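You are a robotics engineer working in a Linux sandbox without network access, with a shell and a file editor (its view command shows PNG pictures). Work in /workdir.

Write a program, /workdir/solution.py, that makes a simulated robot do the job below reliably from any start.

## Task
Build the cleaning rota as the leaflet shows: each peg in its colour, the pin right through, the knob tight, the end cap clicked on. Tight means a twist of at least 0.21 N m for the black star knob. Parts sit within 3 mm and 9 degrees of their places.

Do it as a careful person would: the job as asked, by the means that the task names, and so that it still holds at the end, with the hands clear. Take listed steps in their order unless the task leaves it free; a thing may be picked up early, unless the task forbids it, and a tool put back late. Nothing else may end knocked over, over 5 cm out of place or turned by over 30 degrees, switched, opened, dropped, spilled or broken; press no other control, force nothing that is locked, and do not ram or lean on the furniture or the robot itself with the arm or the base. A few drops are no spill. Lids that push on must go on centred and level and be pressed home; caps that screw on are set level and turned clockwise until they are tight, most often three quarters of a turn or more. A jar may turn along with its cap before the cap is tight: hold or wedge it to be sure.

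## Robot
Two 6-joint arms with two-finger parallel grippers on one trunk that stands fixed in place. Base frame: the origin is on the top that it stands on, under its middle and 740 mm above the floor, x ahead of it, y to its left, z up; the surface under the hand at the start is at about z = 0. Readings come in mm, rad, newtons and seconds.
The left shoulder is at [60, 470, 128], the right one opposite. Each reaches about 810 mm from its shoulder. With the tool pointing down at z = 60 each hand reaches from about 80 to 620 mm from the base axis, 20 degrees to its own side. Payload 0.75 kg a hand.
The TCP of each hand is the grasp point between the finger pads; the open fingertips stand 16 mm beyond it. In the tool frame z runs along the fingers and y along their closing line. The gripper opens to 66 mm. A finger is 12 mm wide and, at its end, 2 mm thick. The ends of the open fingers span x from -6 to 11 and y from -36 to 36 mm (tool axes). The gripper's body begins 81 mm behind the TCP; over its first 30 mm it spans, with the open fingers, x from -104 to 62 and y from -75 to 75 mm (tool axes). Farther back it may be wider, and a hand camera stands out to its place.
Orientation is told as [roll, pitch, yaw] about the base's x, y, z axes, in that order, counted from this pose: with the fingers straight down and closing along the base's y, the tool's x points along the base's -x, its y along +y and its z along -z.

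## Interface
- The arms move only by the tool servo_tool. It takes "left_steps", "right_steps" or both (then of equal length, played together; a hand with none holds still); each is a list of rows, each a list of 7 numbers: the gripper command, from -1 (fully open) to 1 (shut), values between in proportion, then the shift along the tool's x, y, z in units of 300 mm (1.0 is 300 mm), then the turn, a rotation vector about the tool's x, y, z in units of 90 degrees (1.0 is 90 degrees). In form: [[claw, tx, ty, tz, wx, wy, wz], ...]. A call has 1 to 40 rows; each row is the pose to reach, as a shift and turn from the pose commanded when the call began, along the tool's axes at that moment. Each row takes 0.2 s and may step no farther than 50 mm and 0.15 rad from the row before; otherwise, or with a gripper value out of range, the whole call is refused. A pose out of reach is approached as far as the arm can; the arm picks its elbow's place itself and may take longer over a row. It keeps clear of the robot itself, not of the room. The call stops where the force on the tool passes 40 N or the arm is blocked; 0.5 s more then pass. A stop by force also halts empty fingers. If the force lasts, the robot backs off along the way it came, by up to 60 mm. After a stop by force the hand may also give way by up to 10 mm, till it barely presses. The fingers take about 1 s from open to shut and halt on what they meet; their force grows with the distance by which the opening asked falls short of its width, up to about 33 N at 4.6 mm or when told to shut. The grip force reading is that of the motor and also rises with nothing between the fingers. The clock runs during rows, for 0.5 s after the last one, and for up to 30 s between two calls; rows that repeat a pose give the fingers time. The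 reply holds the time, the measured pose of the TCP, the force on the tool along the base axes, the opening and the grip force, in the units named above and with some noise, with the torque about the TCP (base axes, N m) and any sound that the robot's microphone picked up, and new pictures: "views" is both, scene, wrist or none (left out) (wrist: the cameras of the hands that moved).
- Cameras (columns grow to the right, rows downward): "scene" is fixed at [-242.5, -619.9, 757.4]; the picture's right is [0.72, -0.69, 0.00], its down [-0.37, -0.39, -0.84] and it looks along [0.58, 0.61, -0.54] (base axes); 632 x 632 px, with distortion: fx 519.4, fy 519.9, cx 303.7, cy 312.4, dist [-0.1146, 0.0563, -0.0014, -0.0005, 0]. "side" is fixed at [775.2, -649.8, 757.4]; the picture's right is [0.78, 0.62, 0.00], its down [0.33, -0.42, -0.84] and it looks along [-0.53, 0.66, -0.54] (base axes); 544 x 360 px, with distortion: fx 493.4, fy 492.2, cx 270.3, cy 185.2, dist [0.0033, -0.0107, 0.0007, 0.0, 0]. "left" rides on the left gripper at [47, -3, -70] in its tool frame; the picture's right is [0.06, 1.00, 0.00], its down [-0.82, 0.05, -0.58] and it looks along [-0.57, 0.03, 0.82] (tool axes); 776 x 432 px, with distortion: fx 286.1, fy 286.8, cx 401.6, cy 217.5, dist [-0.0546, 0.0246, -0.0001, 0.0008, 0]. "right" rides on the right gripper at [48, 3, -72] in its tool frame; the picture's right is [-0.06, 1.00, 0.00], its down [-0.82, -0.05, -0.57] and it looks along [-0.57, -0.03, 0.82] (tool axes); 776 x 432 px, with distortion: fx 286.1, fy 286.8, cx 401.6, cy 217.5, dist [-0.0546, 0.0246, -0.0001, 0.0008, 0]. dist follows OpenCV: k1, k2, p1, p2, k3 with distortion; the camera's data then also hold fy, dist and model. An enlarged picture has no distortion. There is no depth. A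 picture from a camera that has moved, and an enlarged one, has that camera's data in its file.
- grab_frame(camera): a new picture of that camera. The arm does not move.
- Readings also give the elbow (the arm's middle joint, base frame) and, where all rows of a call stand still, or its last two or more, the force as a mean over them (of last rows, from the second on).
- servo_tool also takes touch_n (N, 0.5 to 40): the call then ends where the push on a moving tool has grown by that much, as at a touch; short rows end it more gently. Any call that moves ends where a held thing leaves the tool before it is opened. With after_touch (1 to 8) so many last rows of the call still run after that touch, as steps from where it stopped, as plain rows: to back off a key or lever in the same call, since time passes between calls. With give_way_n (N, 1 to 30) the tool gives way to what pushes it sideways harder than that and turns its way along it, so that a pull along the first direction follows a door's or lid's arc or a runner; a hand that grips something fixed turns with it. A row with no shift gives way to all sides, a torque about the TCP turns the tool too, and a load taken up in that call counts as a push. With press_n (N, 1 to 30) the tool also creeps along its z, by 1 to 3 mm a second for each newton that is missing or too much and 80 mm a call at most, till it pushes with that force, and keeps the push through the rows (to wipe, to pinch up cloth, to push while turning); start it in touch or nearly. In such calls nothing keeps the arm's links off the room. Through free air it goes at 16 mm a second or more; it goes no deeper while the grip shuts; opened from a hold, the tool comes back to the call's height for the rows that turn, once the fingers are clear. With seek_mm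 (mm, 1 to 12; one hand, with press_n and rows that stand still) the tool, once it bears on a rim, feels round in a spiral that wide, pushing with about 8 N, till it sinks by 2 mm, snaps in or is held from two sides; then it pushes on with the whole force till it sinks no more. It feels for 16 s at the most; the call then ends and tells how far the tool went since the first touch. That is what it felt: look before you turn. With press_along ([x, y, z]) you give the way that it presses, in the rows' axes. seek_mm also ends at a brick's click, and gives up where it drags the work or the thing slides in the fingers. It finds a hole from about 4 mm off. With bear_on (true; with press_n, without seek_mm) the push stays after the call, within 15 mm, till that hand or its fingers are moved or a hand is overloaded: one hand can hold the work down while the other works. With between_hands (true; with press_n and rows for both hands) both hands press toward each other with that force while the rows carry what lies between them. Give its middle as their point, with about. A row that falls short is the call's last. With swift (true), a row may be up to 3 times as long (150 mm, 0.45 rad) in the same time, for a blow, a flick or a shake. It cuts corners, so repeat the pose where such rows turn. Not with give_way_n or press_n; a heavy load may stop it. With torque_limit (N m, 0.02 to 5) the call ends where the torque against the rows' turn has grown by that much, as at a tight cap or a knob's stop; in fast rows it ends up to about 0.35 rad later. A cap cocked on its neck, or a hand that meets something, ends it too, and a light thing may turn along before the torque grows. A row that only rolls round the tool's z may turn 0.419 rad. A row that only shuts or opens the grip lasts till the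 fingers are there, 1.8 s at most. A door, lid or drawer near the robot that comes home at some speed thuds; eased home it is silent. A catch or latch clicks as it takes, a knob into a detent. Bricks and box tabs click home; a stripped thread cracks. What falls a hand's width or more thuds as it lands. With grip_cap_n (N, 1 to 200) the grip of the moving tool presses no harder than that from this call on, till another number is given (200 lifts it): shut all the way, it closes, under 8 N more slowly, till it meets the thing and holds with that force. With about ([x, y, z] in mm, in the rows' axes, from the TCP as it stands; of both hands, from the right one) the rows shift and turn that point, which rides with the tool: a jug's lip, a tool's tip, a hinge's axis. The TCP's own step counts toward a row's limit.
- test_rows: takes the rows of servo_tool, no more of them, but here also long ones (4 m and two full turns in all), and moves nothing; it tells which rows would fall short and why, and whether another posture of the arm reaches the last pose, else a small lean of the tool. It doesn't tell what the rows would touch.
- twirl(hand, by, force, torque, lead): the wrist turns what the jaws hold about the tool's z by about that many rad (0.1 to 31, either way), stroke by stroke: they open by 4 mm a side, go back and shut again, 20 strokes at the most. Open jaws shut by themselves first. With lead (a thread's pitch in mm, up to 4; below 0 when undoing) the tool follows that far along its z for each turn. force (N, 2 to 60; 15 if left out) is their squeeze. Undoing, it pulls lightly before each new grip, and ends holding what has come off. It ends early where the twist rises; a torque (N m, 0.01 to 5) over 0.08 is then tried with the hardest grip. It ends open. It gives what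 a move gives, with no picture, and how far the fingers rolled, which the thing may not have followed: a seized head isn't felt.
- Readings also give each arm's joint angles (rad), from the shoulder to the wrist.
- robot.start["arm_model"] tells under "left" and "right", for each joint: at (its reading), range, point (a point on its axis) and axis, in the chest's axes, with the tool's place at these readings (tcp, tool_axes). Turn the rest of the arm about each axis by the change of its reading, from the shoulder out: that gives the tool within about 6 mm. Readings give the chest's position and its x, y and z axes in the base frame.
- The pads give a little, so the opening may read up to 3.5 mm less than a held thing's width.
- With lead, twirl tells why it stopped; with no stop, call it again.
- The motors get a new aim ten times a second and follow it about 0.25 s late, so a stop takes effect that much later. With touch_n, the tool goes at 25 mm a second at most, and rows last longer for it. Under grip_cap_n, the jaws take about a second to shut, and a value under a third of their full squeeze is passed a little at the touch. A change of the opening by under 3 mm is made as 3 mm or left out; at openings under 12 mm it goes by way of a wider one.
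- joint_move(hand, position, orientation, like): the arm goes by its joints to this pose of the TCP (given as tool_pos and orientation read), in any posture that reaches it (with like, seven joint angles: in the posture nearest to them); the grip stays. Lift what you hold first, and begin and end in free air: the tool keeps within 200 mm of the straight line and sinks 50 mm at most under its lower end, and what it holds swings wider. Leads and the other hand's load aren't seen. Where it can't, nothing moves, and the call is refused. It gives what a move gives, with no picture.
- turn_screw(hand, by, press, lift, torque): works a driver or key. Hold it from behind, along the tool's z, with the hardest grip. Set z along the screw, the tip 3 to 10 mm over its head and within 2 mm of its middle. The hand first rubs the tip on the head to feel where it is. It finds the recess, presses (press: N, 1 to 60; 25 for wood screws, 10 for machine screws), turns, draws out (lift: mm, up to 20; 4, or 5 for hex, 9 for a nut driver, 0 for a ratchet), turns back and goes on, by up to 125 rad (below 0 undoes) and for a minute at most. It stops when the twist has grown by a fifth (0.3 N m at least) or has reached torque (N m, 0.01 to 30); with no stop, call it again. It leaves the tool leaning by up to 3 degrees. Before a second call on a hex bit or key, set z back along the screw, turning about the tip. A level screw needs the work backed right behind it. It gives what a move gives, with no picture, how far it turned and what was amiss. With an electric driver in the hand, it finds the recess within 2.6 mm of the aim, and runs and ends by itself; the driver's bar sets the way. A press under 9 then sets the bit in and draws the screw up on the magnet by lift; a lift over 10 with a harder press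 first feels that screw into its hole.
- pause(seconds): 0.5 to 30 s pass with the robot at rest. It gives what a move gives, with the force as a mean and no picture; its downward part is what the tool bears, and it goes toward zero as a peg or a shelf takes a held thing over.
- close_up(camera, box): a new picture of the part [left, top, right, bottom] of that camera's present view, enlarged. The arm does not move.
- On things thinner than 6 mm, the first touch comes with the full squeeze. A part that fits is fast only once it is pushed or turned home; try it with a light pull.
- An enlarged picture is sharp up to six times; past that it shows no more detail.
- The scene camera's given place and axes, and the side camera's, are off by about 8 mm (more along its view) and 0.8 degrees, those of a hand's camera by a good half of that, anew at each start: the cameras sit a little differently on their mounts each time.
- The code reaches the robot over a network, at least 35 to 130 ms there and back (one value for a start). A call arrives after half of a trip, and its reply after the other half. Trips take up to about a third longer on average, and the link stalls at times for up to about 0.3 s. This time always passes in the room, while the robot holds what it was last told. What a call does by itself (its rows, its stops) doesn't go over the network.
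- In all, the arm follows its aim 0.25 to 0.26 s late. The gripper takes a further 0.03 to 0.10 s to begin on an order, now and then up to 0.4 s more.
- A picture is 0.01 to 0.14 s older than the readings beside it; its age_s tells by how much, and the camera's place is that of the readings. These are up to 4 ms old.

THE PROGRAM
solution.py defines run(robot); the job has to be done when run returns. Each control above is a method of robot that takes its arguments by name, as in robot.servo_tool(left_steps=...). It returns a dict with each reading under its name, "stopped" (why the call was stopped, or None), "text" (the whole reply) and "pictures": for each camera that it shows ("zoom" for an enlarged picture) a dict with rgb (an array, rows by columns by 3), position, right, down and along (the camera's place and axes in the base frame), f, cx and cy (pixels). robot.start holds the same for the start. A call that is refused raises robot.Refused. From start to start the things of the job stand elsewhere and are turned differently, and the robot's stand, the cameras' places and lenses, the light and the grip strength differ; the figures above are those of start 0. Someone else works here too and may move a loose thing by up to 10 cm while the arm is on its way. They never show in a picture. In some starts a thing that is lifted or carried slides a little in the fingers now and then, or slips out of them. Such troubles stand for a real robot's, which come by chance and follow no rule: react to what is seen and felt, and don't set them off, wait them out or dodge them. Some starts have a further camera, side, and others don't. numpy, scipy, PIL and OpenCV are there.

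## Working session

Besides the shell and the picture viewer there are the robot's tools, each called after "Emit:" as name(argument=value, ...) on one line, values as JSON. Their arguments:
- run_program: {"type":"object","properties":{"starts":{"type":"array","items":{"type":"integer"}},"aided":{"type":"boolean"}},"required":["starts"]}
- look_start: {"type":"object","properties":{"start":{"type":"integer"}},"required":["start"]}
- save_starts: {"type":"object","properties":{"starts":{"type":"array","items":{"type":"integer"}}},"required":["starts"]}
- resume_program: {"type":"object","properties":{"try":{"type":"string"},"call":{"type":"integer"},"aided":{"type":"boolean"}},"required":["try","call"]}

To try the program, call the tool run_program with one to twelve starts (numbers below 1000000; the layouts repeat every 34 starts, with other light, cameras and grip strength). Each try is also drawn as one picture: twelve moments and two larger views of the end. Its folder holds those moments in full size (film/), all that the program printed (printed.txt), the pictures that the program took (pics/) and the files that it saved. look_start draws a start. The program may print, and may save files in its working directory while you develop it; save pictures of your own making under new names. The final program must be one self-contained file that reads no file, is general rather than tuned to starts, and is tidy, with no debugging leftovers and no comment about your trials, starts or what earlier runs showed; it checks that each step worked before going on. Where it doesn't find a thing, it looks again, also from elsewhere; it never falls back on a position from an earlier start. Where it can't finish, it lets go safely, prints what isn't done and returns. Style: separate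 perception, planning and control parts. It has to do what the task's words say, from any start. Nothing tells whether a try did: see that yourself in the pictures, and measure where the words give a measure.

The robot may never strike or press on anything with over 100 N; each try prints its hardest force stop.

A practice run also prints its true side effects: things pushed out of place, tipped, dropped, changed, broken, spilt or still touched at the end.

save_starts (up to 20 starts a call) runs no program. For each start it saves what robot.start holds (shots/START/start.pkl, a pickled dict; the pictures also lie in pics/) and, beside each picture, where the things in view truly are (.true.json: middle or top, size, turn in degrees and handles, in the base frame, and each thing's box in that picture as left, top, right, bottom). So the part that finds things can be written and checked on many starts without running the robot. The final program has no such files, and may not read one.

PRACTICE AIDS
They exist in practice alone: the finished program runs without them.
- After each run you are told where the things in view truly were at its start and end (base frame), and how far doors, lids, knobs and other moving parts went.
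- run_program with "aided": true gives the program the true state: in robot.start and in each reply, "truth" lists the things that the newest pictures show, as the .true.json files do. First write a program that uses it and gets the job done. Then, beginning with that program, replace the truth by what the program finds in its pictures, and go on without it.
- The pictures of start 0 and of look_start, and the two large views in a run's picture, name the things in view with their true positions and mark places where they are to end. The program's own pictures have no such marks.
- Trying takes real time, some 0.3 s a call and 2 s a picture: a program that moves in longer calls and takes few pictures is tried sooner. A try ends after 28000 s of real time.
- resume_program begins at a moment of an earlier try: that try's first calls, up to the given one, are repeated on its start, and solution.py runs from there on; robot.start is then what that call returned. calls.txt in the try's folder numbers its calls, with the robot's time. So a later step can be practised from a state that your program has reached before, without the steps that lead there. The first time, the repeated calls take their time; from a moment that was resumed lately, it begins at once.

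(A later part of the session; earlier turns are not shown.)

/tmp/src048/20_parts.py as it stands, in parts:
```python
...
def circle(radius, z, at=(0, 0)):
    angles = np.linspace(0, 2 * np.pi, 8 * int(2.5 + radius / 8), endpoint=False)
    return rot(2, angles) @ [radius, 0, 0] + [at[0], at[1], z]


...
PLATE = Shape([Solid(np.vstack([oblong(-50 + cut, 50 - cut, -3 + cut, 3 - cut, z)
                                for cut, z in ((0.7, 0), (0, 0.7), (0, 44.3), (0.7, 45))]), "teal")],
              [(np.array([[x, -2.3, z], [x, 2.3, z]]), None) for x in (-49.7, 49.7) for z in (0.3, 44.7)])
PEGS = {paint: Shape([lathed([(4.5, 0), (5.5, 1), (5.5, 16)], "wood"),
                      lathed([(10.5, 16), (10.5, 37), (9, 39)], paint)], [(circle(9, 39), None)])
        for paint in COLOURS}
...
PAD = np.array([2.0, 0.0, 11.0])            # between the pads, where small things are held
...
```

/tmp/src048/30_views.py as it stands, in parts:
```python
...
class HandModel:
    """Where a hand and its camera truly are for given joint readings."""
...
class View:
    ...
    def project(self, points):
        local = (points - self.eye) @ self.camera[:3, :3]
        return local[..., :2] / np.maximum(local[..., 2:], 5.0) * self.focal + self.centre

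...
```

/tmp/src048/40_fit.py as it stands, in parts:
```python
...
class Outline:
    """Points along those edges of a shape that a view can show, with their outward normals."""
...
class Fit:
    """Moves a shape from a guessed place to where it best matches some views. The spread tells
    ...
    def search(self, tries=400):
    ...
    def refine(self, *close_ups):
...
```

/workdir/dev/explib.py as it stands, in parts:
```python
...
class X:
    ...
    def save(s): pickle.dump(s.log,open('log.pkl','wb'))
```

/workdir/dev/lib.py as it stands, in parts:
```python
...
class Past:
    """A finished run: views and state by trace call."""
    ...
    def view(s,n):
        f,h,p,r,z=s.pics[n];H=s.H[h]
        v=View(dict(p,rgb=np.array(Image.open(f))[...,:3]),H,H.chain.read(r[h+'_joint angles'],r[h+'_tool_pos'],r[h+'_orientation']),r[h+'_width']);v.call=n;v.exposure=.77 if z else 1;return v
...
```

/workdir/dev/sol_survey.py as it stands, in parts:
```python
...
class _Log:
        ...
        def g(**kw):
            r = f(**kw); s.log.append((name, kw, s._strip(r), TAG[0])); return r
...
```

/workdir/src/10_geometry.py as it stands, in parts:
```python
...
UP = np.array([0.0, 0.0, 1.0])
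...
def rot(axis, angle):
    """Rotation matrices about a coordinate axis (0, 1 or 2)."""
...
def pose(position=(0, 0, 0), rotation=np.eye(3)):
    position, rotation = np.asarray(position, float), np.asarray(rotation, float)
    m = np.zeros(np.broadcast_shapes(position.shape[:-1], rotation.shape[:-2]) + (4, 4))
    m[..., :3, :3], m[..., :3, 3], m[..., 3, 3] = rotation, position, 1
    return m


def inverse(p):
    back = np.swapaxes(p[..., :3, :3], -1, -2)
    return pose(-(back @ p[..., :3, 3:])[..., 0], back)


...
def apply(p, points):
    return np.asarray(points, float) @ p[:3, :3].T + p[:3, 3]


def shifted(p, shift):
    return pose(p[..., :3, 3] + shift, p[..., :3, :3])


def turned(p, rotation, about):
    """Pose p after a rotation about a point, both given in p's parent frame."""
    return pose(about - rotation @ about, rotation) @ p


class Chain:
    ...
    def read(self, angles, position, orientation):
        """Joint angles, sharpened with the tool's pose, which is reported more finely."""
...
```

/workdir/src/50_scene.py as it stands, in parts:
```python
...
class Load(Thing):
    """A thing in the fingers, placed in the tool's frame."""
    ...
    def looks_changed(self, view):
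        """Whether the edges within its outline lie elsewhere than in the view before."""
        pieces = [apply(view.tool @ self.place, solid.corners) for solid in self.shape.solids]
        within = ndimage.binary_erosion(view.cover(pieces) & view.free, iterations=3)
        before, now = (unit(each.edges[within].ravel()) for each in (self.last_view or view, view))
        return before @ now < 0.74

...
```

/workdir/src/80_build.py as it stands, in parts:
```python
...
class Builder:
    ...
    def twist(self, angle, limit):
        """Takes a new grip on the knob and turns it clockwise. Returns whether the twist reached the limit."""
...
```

View /tmp/a.png

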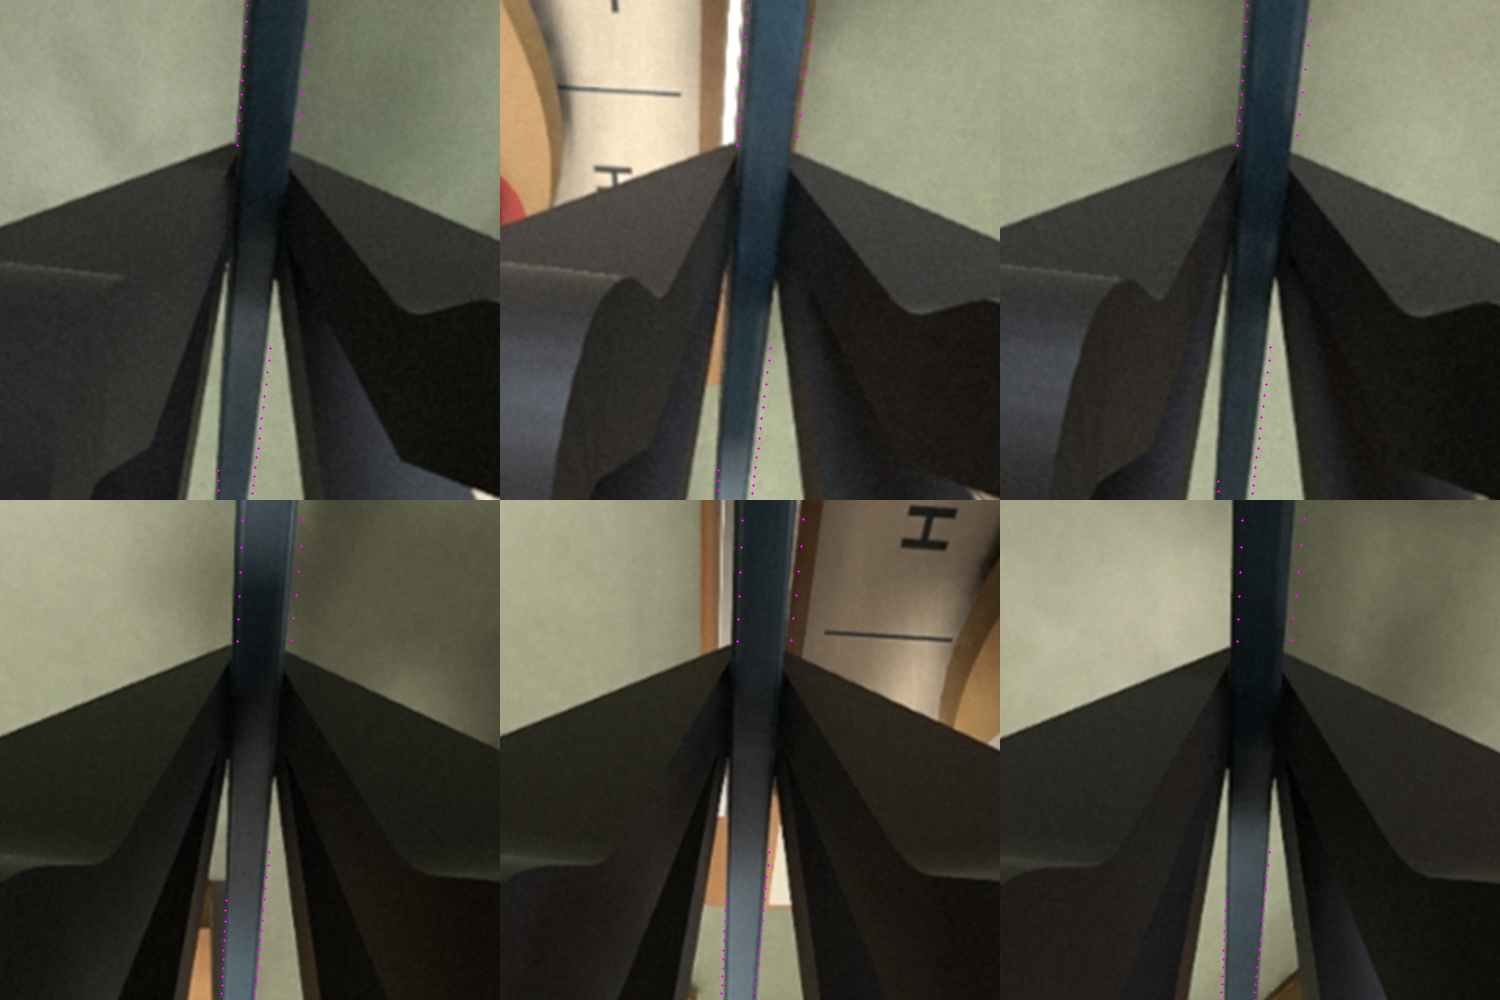

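```bash
cd /workdir/dev; cat > t149.py <<'E'
from lib import *
SP=eval(os.environ.get('SP','[0,.5,0,0,0,0]'))
for run in sys.argv[1:]:
    P=Past(run);cur=None;nb=0;o=[];k_=0
    for t in P.T:
        n=int(t[0])
        if t[1]=='PLATE': cur=None;nb=0;o=[];k_=0
        S=P.S.get(n)
        if not S or not S['load'] or S['load'][0]!='plate' : continue
        if cur is None: first=next(P.S[k]['load'][1] for k in range(n-3,n+1) if k in P.S and P.S[k]['load']);cur=Load(PLATE,first)
        if t[1]=='BALK': nb+=1
        if k_>2: continue
        if t[1]=='held':
            z=P.pics[n][4];v=P.view(n-z)
            A=Fit(PLATE,v.tool@cur.place,[v],SP,v.tool@pose(PAD),lenient=True).refine()
            F=Fit(PLATE,A.place,[v],[0,0,0,0,2.5,0],v.tool@pose(PAD),lenient=True).search(60).refine()
            ok=F.score>A.score+0.055
            o.append('%.2f%+.2f %.0f%s'%(A.score,F.score-A.score,2.5*F.twist[4],'*'*int(ok)))
            B=F if ok else A
            if z: B=Fit(PLATE,B.place,[v],SP,v.tool@pose(PAD),lenient=True).refine(P.view(n))
            cur.place=inverse(v.tool)@B.place
        if t[1]!='down' or t[2]!='16.8': continue
        r=P.L[n][2];T={x['name']:x for x in r.get('truth',[])};h=('left','right')[S['arm']];H=P.H[h]
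        if 'title plate' not in T: continue
        tool=H.tool(H.chain.read(r[h+'_joint angles'],r[h+'_tool_pos'],r[h+'_orientation']));p=T['title plate'];e=np.sign(S['load'][1][0,0]);Bd=T['rota board']
        true=(rot(2,-np.radians(Bd['yaw']))@(np.array(p['centre'])-Bd['centre'])+[0,-113,14]);k_+=1
        rel,rel0=(inverse(S['parts']['board']['place'])@tool@x for x in (cur.place,first))
        print(run[-3:],n,nb,'across err %4.1f -> %4.1f'%(true[1]-apply(rel0,PLATE.middle)[1]+123,true[1]-apply(rel,PLATE.middle)[1]+123),'corner moved %4.1f'%(apply(rel,[50*e,0,0])-apply(rel0,[50*e,0,0]))[1],'tilt %4.1f'%(p['tilt']-np.degrees(-e*rel[2,0])),' | '.join(o)[:100]);o=[]
E
(timeout 280 python3 t149.py 048_start{173,185,195,198} > /tmp/a1.txt 2>&1 &  timeout 280 python3 t149.py 048_start200 > /tmp/a2.txt 2>&1; wait); cat /tmp/a1.txt /tmp/a2.txt | cut -c1-170;  python3 - <<'E'
from lib import *
for run in ['046_start%d'%k for k in (104,113,133,72,75,86,95)]+['047_start%d'%k for k in (137,141,144,153,156,158,165)]+['048_start%d'%k for k in (173,184,185,193,195,198,200)]:
    ys=[];
    for l in open(f'/workdir/runs/{run}/trace.txt'):
        w=l.split()
        if len(w)>2 and w[1].isupper() and w[1] not in('BALK','SOUND'): cur=w[1:3];k=0
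        if len(w)>2 and w[1]=='held' and cur[1]=='PEG':
            k+=1
            if k==1: ys.append(float(l.split('[')[1].split()[1]))
    print(run[9:],'%.2f+-%.2f'%(np.mean(ys),np.std(ys)),end=' | ')
E
```

```text
173 885 0 across err -0.6 -> -0.1 corner moved -0.5 tilt  0.3 0.79+0.02 -0 | 0.62+0.00 -0 | 0.57+0.01 0
185 970 0 across err  0.7 ->  0.7 corner moved  0.0 tilt  0.2 0.81+0.04 1 | 0.70+0.03 0 | 0.69+0.02 0
185 987 1 across err  0.9 ->  0.8 corner moved  0.0 tilt  0.3 0.65+0.07 1* | 0.74-0.00 0 | 0.73-0.00 0
195 1022 0 across err  0.2 ->  0.4 corner moved -0.2 tilt  0.1 0.58-0.01 0 | 0.61-0.00 -0 | 0.66+0.00 -0
198 863 0 across err -1.2 -> -0.6 corner moved -0.6 tilt  0.3 0.51+0.02 1 | 0.50+0.06 1* | 0.49+0.00 -0
198 878 1 across err -0.7 -> -0.1 corner moved -0.6 tilt  0.4 0.49+0.04 1 | 0.47+0.07 1*
198 894 2 across err -0.9 -> -0.4 corner moved -0.6 tilt  0.1 0.54+0.01 0 | 0.49-0.00 0
198 1091 0 across err -1.0 -> -0.4 corner moved -0.7 tilt  0.4 0.62+0.01 0 | 0.60+0.02 0 | 0.57+0.09 0*
200 1087 0 across err  1.0 ->  1.2 corner moved -0.2 tilt  0.4 0.40+0.04 0 | 0.39+0.04 0 | 0.44+0.04 0 | 0.45+0.04 0 | 0.38+0.04 0
200 1119 1 across err  1.3 ->  1.6 corner moved -0.3 tilt  0.4 0.37+0.06 2* | 0.46+0.00 0 | 0.50+0.01 0 | 0.51-0.00 0 | 0.44-0.00 -0 | 0.45+0.00 0 | 0.43-0.00 0
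200 1133 2 across err  0.8 ->  0.9 corner moved -0.1 tilt  0.3 0.42+0.02 -0 | 0.49+0.02 -0
200 1290 0 across err  0.9 ->  1.0 corner moved -0.1 tilt -2.8 0.38+0.04 -0 | 0.45-0.01 -2 | 0.47+0.12 -3* | 0.53+0.04 1 | 0.52-0.04 3
200 1303 1 across err  0.9 ->  1.1 corner moved -0.1 tilt -3.9 0.51-0.03 3 | 0.50-0.04 3
200 1316 2 across err  0.5 ->  0.6 corner moved -0.1 tilt -3.6 0.48-0.04 3 | 0.47+0.04 3
200 1544 0 across err  0.9 ->  1.0 corner moved -0.1 tilt  0.2 0.42-0.01 -0 | 0.40+0.00 -0 | 0.44+0.01 -0
200 1557 1 across err  1.1 ->  1.2 corner moved -0.2 tilt -1.7 0.40+0.03 1 | 0.40+0.04 1
200 1570 2 across err  0.2 ->  0.4 corner moved -0.2 tilt -0.3 0.41+0.04 1 | 0.45+0.09 1*
104 -0.21+-0.05 | 113 -0.13+-0.04 | 133 -0.02+-0.08 | 72 -0.17+-0.11 | 75 -0.08+-0.32 | 86 -0.11+-0.03 | 95 0.07+-0.13 | 137 -0.23+-0.05 | 141 -0.11+-0.05 | 144 0.08+-0.04 | 153 -0.24+-0.23 | 156 -0.09+-0.03 | 158 -0.28+-0.04 | 165 -0.04+-0.05 | 173 -0.30+-0.12 | 184 -0.18+-0.05 | 185 -0.07+-0.06 | 193 -0.02+-0.04 | 195 -0.15+-0.05 | 198 -0.51+-0.03 | 200 -0.09+-0.36 | 
```

```bash
cd /workdir/dev; for SP in "[0,.5,0,.7,0,.7]" ; do export SP; (timeout 280 python3 t149.py 048_start{173,185,195,198} > /tmp/a1.txt 2>&1 &  timeout 280 python3 t149.py 048_start200 > /tmp/a2.txt 2>&1; wait); cat /tmp/a1.txt /tmp/a2.txt | cut -c1-130; done; python3 - <<'E'
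from lib import *
ims=[]
for run,ns in (('048_start200',(1070,1076,1279)),):
    P=Past(run)
    for n in ns:
        n=max(k for k in P.pics if k<=n and not P.pics[k][4]);v=P.view(n);k=n
        while P.S[k-1]['load']: k-=1
        f=Fit(PLATE,v.tool@P.S[k]['load'][1],[v],[0]*6,lenient=True);im=cv2.resize(v.rgb,None,fx=3,fy=3,interpolation=cv2.INTER_CUBIC)
        for p in v.project(Outline(f.shape,f.place,v).points): cv2.circle(im,tuple(int(a) for a in np.rint(p*3+1)),1,(255,0,255),-1)
        c=int(v.project(apply(v.tool,PAD))[0]*3);ims.append(im[:1000,c-220:c+220])
    print(P.H['left'].errors[12:18]*HandModel.SPREAD[12:18]*[1,1,1,57,57,57])
Image.fromarray(np.hstack(ims)).save('/tmp/a.png')
E
```

```text
173 885 0 across err -0.6 ->  0.0 corner moved -0.5 tilt  0.3 0.79+0.03 -0 | 0.74+0.02 -0 | 0.72+0.00 -0
185 970 0 across err  0.7 ->  0.8 corner moved -0.2 tilt  0.2 0.81+0.04 1 | 0.73+0.02 0 | 0.74+0.03 0
185 987 1 across err  0.9 ->  1.1 corner moved -0.4 tilt  0.4 0.70+0.07 1* | 0.78+0.00 0 | 0.80-0.00 0
195 1022 0 across err  0.2 ->  0.5 corner moved -0.3 tilt  0.1 0.58-0.01 0 | 0.62-0.00 -0 | 0.71-0.00 -0
198 863 0 across err -1.2 -> -0.6 corner moved -0.4 tilt  0.3 0.56+0.02 1 | 0.51+0.06 1* | 0.58-0.01 -0
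198 878 1 across err -0.7 ->  0.2 corner moved -0.9 tilt  0.4 0.50+0.04 1 | 0.49+0.06 1*
198 894 2 across err -0.9 -> -0.3 corner moved -0.3 tilt  0.1 0.58+0.00 0 | 0.60-0.01 0
198 1091 0 across err -1.0 -> -0.4 corner moved -0.4 tilt  0.0 0.62+0.02 0 | 0.68+0.01 0 | 0.66+0.02 0
200 1087 0 across err  1.0 ->  1.0 corner moved  0.6 tilt  0.8 0.55+0.04 0 | 0.51+0.06 0* | 0.60+0.00 0 | 0.60+0.00 0 | 0.56-0.00 
200 1119 1 across err  1.3 ->  1.3 corner moved  0.6 tilt  0.4 0.53+0.09 1* | 0.58+0.01 0 | 0.57+0.02 0 | 0.63+0.00 0 | 0.56+0.00 
200 1133 2 across err  0.8 ->  0.9 corner moved  0.4 tilt  0.2 0.57+0.00 -0 | 0.62+0.02 -0
200 1290 0 across err  0.9 ->  0.8 corner moved  0.8 tilt  0.3 0.59+0.04 -0 | 0.61+0.02 -0 | 0.60+0.02 -0 | 0.60+0.02 -0 | 0.62+0.
200 1303 1 across err  0.9 ->  0.8 corner moved  0.8 tilt -0.8 0.65+0.01 0 | 0.59+0.01 0
200 1316 2 across err  0.5 ->  0.3 corner moved  1.0 tilt -0.5 0.56+0.04 0 | 0.63+0.04 0
200 1544 0 across err  0.9 ->  0.5 corner moved  1.4 tilt  0.2 0.59-0.01 -0 | 0.56+0.02 -0 | 0.55+0.00 -0
200 1557 1 across err  1.1 ->  0.9 corner moved  0.8 tilt -1.7 0.52+0.04 1 | 0.51+0.05 1
200 1570 2 across err  0.2 ->  0.1 corner moved  0.8 tilt -1.7 0.53+0.03 1 | 0.60+0.01 0
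[-0.22 -1.87 14.51  0.03  0.16  0.12]
```

View /tmp/a.png

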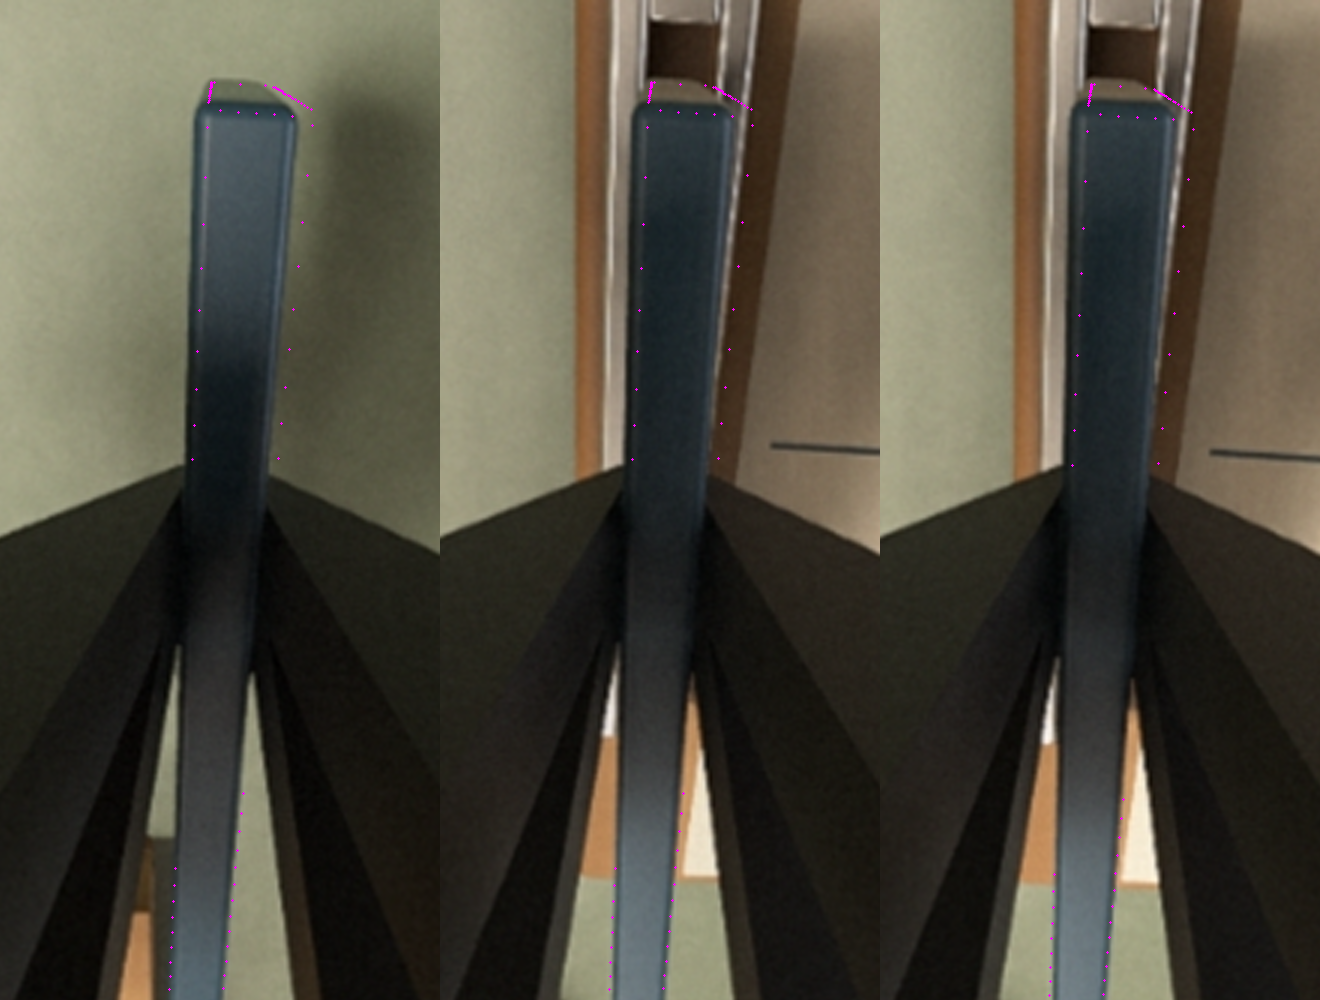

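```bash
cd /workdir/dev; cat > t154.py <<'E'
from lib import *
# plate: perturb the belief by a slide or a turn; which 1-dof fit wins?
for run in sys.argv[1:]:
    P=Past(run);k_=0
    for t in P.T:
        n=int(t[0])
        if t[1]=='PLATE': k_=0
        S=P.S.get(n)
        if t[1]!='held' or not S or not S['load'] or S['load'][0]!='plate' : continue
        k_+=1
        if k_==1: first=next(P.S[k]['load'][1] for k in range(n-3,n+1) if k in P.S and P.S[k]['load'])
        if k_>2: continue
        v=P.view(n-P.pics[n][4]);fr=v.tool@pose(PAD);o=[]
        for nm,m in (('none',np.eye(4)),('z3',pose([0,0,-3])),('z6',pose([0,0,-6])),('r4',turned(np.eye(4),rot(1,.07),PAD)),('r-4',turned(np.eye(4),rot(1,-.07),PAD))):
            A=Fit(PLATE,v.tool@m@first,[v],[0,.5,0,.7,0,.7],fr,lenient=True).refine()
            F=Fit(PLATE,A.place,[v],[0,0,0,0,2.5,0],fr,lenient=True).search(60).refine()
            G=Fit(PLATE,A.place,[v],[0,0,3,0,0,0],fr,lenient=True).search(60).refine()
            o.append('%s r%+.0f:%+.2f z%+.0f:%+.2f'%(nm,2.5*F.twist[4],F.score-A.score,3*G.twist[2],G.score-A.score))
        print(run[-3:],n,' | '.join(o).replace('0.','.'))
E
cat > t155.py <<'E'
from lib import *
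# pegs: gain of a vertical slide fit in the views taken while lowering
A=[]
for run in sys.argv[1:]:
    P=Past(run);prev=None
    for t in P.T:
        n=int(t[0]);S=P.S.get(n)
        if t[1]=='held' : prev=P.view(n-P.pics[n][4])
        if t[1]!='dip' : continue
        sh=PEGS[S['load'][0].split()[0]];v=P.view(n);ld=Load(sh,S['load'][1]);ld.last_view=prev;ch=ld.looks_changed(v);prev=v;o=[]
        for dz in (0,2.5):
            a=Fit(sh,shifted(v.tool@ld.place,dz*UP),[v],[.2,.2,.2,0,0,0],lenient=True).refine();g=Fit(sh,a.place,[v],[0,0,3,0,0,0],lenient=True).search(40).refine();o+=[g.score-a.score,3*g.twist[2]]
        A.append([ch,*o])
        if ch or o[0]>0.06: print(run[-3:],n,S['load'][0][:3],int(ch),'%.2f %.1f'%tuple(o[:2]),end=' | ')
A=np.array(A);print('\n',len(A),np.percentile(A[:,1],[50,90,99]).round(2),np.percentile(A[:,3],[1,10,50]).round(2),np.percentile(A[:,4],[1,10,50,90,99]).round(1))
E
(timeout 500 python3 t154.py 048_start{173,185,195,198,200} > /tmp/a1.txt 2>&1 &  timeout 500 python3 t155.py 048_start{173,184,185,193,198,200} > /tmp/a2.txt 2>&1; wait); cat /tmp/a1.txt /tmp/a2.txt | cut -c1-1500
```

```text
173 876 none r-0:+.03 z-0:+.02 | z3 r-1:+.02 z+3:+.15 | z6 r-0:-.01 z+6:+.21 | r4 r-4:+.17 z+4:+.05 | r-4 r+4:+.17 z+3:+.14
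173 878 none r-0:+.02 z-0:+.02 | z3 r+3:+.11 z+3:+.19 | z6 r+6:+.10 z+6:+.23 | r4 r-4:+.11 z+2:+.02 | r-4 r+4:+.19 z+3:+.12
185 960 none r+1:+.04 z+0:+.05 | z3 r+6:+.05 z+3:+.13 | z6 r-1:+.01 z+6:+.12 | r4 r-3:+.05 z-2:+.00 | r-4 r+5:+.14 z+2:+.10
185 963 none r+0:+.03 z+0:+.02 | z3 r-2:+.03 z+3:+.10 | z6 r+4:+.04 z+6:+.13 | r4 r-4:+.04 z-2:+.03 | r-4 r+4:+.10 z+2:+.07
195 1013 none r+0:-.01 z+0:-.00 | z3 r-1:+.06 z+3:+.17 | z6 r-1:+.04 z+6:+.19 | r4 r-4:+.09 z+4:+.05 | r-4 r+4:+.06 z+4:+.17
195 1015 none r-0:-.00 z+0:+.00 | z3 r+3:+.09 z+3:+.17 | z6 r-1:+.02 z+6:+.22 | r4 r-4:+.04 z+1:+.02 | r-4 r+4:+.08 z+4:+.15
198 832 none r-0:+.01 z-0:+.00 | z3 r+2:+.02 z+1:+.06 | z6 r+2:+.04 z+6:+.06 | r4 r-4:+.08 z-0:-.01 | r-4 r+4:+.06 z+4:+.01
198 835 none r+1:+.05 z-1:+.02 | z3 r+2:+.08 z+2:+.10 | z6 r+3:+.02 z+5:+.09 | r4 r-3:+.15 z+0:+.01 | r-4 r+4:+.08 z+4:+.03
198 853 none r+1:+.02 z+1:+.06 | z3 r+4:+.07 z+4:+.05 | z6 r+0:+.00 z-0:-.02 | r4 r-0:+.01 z+0:+.00 | r-4 r+5:+.03 z+0:+.00
198 856 none r+1:+.03 z+1:+.03 | z3 r-0:+.03 z+4:+.09 | z6 r+0:+.01 z+2:+.04 | r4 r-2:+.02 z+1:+.02 | r-4 r+5:+.06 z+4:+.06
198 1082 none r+0:+.02 z+0:+.03 | z3 r-0:+.01 z+3:+.08 | z6 r-1:+.05 z+0:+.02 | r4 r-4:+.05 z+0:+.01 | r-4 r+4:+.06 z+4:+.01
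198 1084 none r+0:+.01 z+0:+.01 | z3 r-0:+.02 z+0:+.01 | z6 r-1:+.02 z+0:+.01 | r4 r-4:+.05 z+0:-.00 | r-4 r+4:+.16 z-0:-.01
200 1048 none r+0:+.04 z+0:+.05 | z3 r-0:-.00 z+3:-.01 | z6 r-1:+.05 z+1:+.02 | r4 r-3:+.02 z-0:-.00 | r-4 r-0:+.01 z-0:+.02
200 1051 none r+0:+.04 z+1:+.04 | z3 r+0:+.00 z-0:-.00 | z6 r-0:+.02 z-0:+.02 | r4 r-4:+.03 z-0:-.01 | r-4 r-0:-.00 z-2:+.00
200 1070 none r+0:+.04 z+0:+.03 | z3 r+3:+.06 z+3:+.13 | z6 r-0:-.00 z+6:+.12 | r4 r-3:+.08 z+0:+.00 | r-4 r+4:-.02 z-0:-.00
200 1072 none r+0:+.04 z+0:+.03 | z3 r+3:+.12 z+3:+.12 | z6 r+6:+.15 z+6:+.20 | r4 r-4:+.09 z-4:+.04 | r-4 r+4:+.03 z+4:+.20
200 1273 none r-0:+.04 z-0:+.00 | z3 r-1:+.06 z+3:+.18 | z6 r+0:+.01 z+6:+.20 | r4 r-4:+.16 z+1:+.02 | r-4 r+4:+.08 z+3:+.12
200 1275 none r-0:+.02 z-0:+.02 | z3 r+3:+.08 z+3:+.11 | z6 r+6:+.15 z+6:+.24 | r4 r-4:+.16 z-4:+.07 | r-4 r+4:+.06 z+3:+.12
200 1535 none r-0:-.01 z-0:+.00 | z3 r+3:+.10 z+3:+.14 | z6 r+6:+.18 z+6:+.23 | r4 r-4:+.03 z+2:-.00 | r-4 r+4:-.04 z+3:+.12
200 1537 none r-0:+.01 z-0:+.02 | z3 r+3:+.08 z+3:+.14 | z6 r+6:+.17 z+6:+.23 | r4 r-4:+.10 z-4:+.05 | r-4 r+4:+.01 z+4:+.17
184 329 red 1 0.53 -2.4 | 184 331 red 0 0.52 -2.8 | 184 333 red 0 0.52 -2.8 | 184 335 red 0 0.34 -1.3 | 184 337 red 0 0.42 -2.0 | 184 339 red 0 0.48 -3.3 | 184 341 red 0 0.36 -2.0 | 184 343 red 0 0.33 -2.0 | 193 321 red 1 0.00 -0.0 | 193 323 red 1 0.00 -0.0 | 193 325 red 1 0.00 -0.0 | 193 327 red 1 0.00 -0.0 | 193 329 red 1 0.00 -0.0 | 193 331 red 1 0.00 -0.0 | 193 333 red 1 -0.00 -0.0 | 193 335 red 1 0.00 -0.0 | 193 399 bla 1 -0.01 0.0 | 193 401 bla 1 0.00 0.0 | 193 403 bla 1 -0.00 0.0 | 193 405 bla 1 -0.00 -0.0 | 193 407 bla 1 -0.00 -0.0 | 193 409 bla 1 0.00 -0.0 | 193 411 bla 1 0.00 0.0 | 193 413 bla 1 -0.00 -0.0 | 193 537 yel 1 -0.00 -0.0 | 193 539 yel 1 -0.00 -0.0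 | 193 541 yel 1 -0.00 -0.0 | 193 543 yel 1 0.00 -0.0 | 193 545 yel 1 -0.00 -0.0 | 193 547 yel 1 -0.00 -0.0 | 193 549 yel 1 0.00 -0.0 | 193 551 yel 1 0.00 -0.0 | 193 575 ora 1 -0.00 -0.0 | 193 577 ora 1 0.00 -0.0 | 193 579 ora 1 -0.00 -0.0 | 193 581 ora 1 -0.00 -0.0 | 193 583 ora 1 -0.00 -0.0 | 193 585 ora 1 0.00 -0.0 | 193 587 ora 1 -0.00 -0.0 | 193 589 ora 1 -0.00 -0.0 | 193 619 pur 1 0.00 -0.0 | 193 1154 bla 1 -0.00 0.0 | 193 1156 bla 1 0.00 -0.0 | 193 1158 bla 1 0.00 -0.0 | 198 287 gre 1 -0.00 0.0 | 
 410 [0.   0.   0.41] [-0.02  0.02  0.12] [-5.7 -2.6 -0.7 -0.1 -0.1]
```

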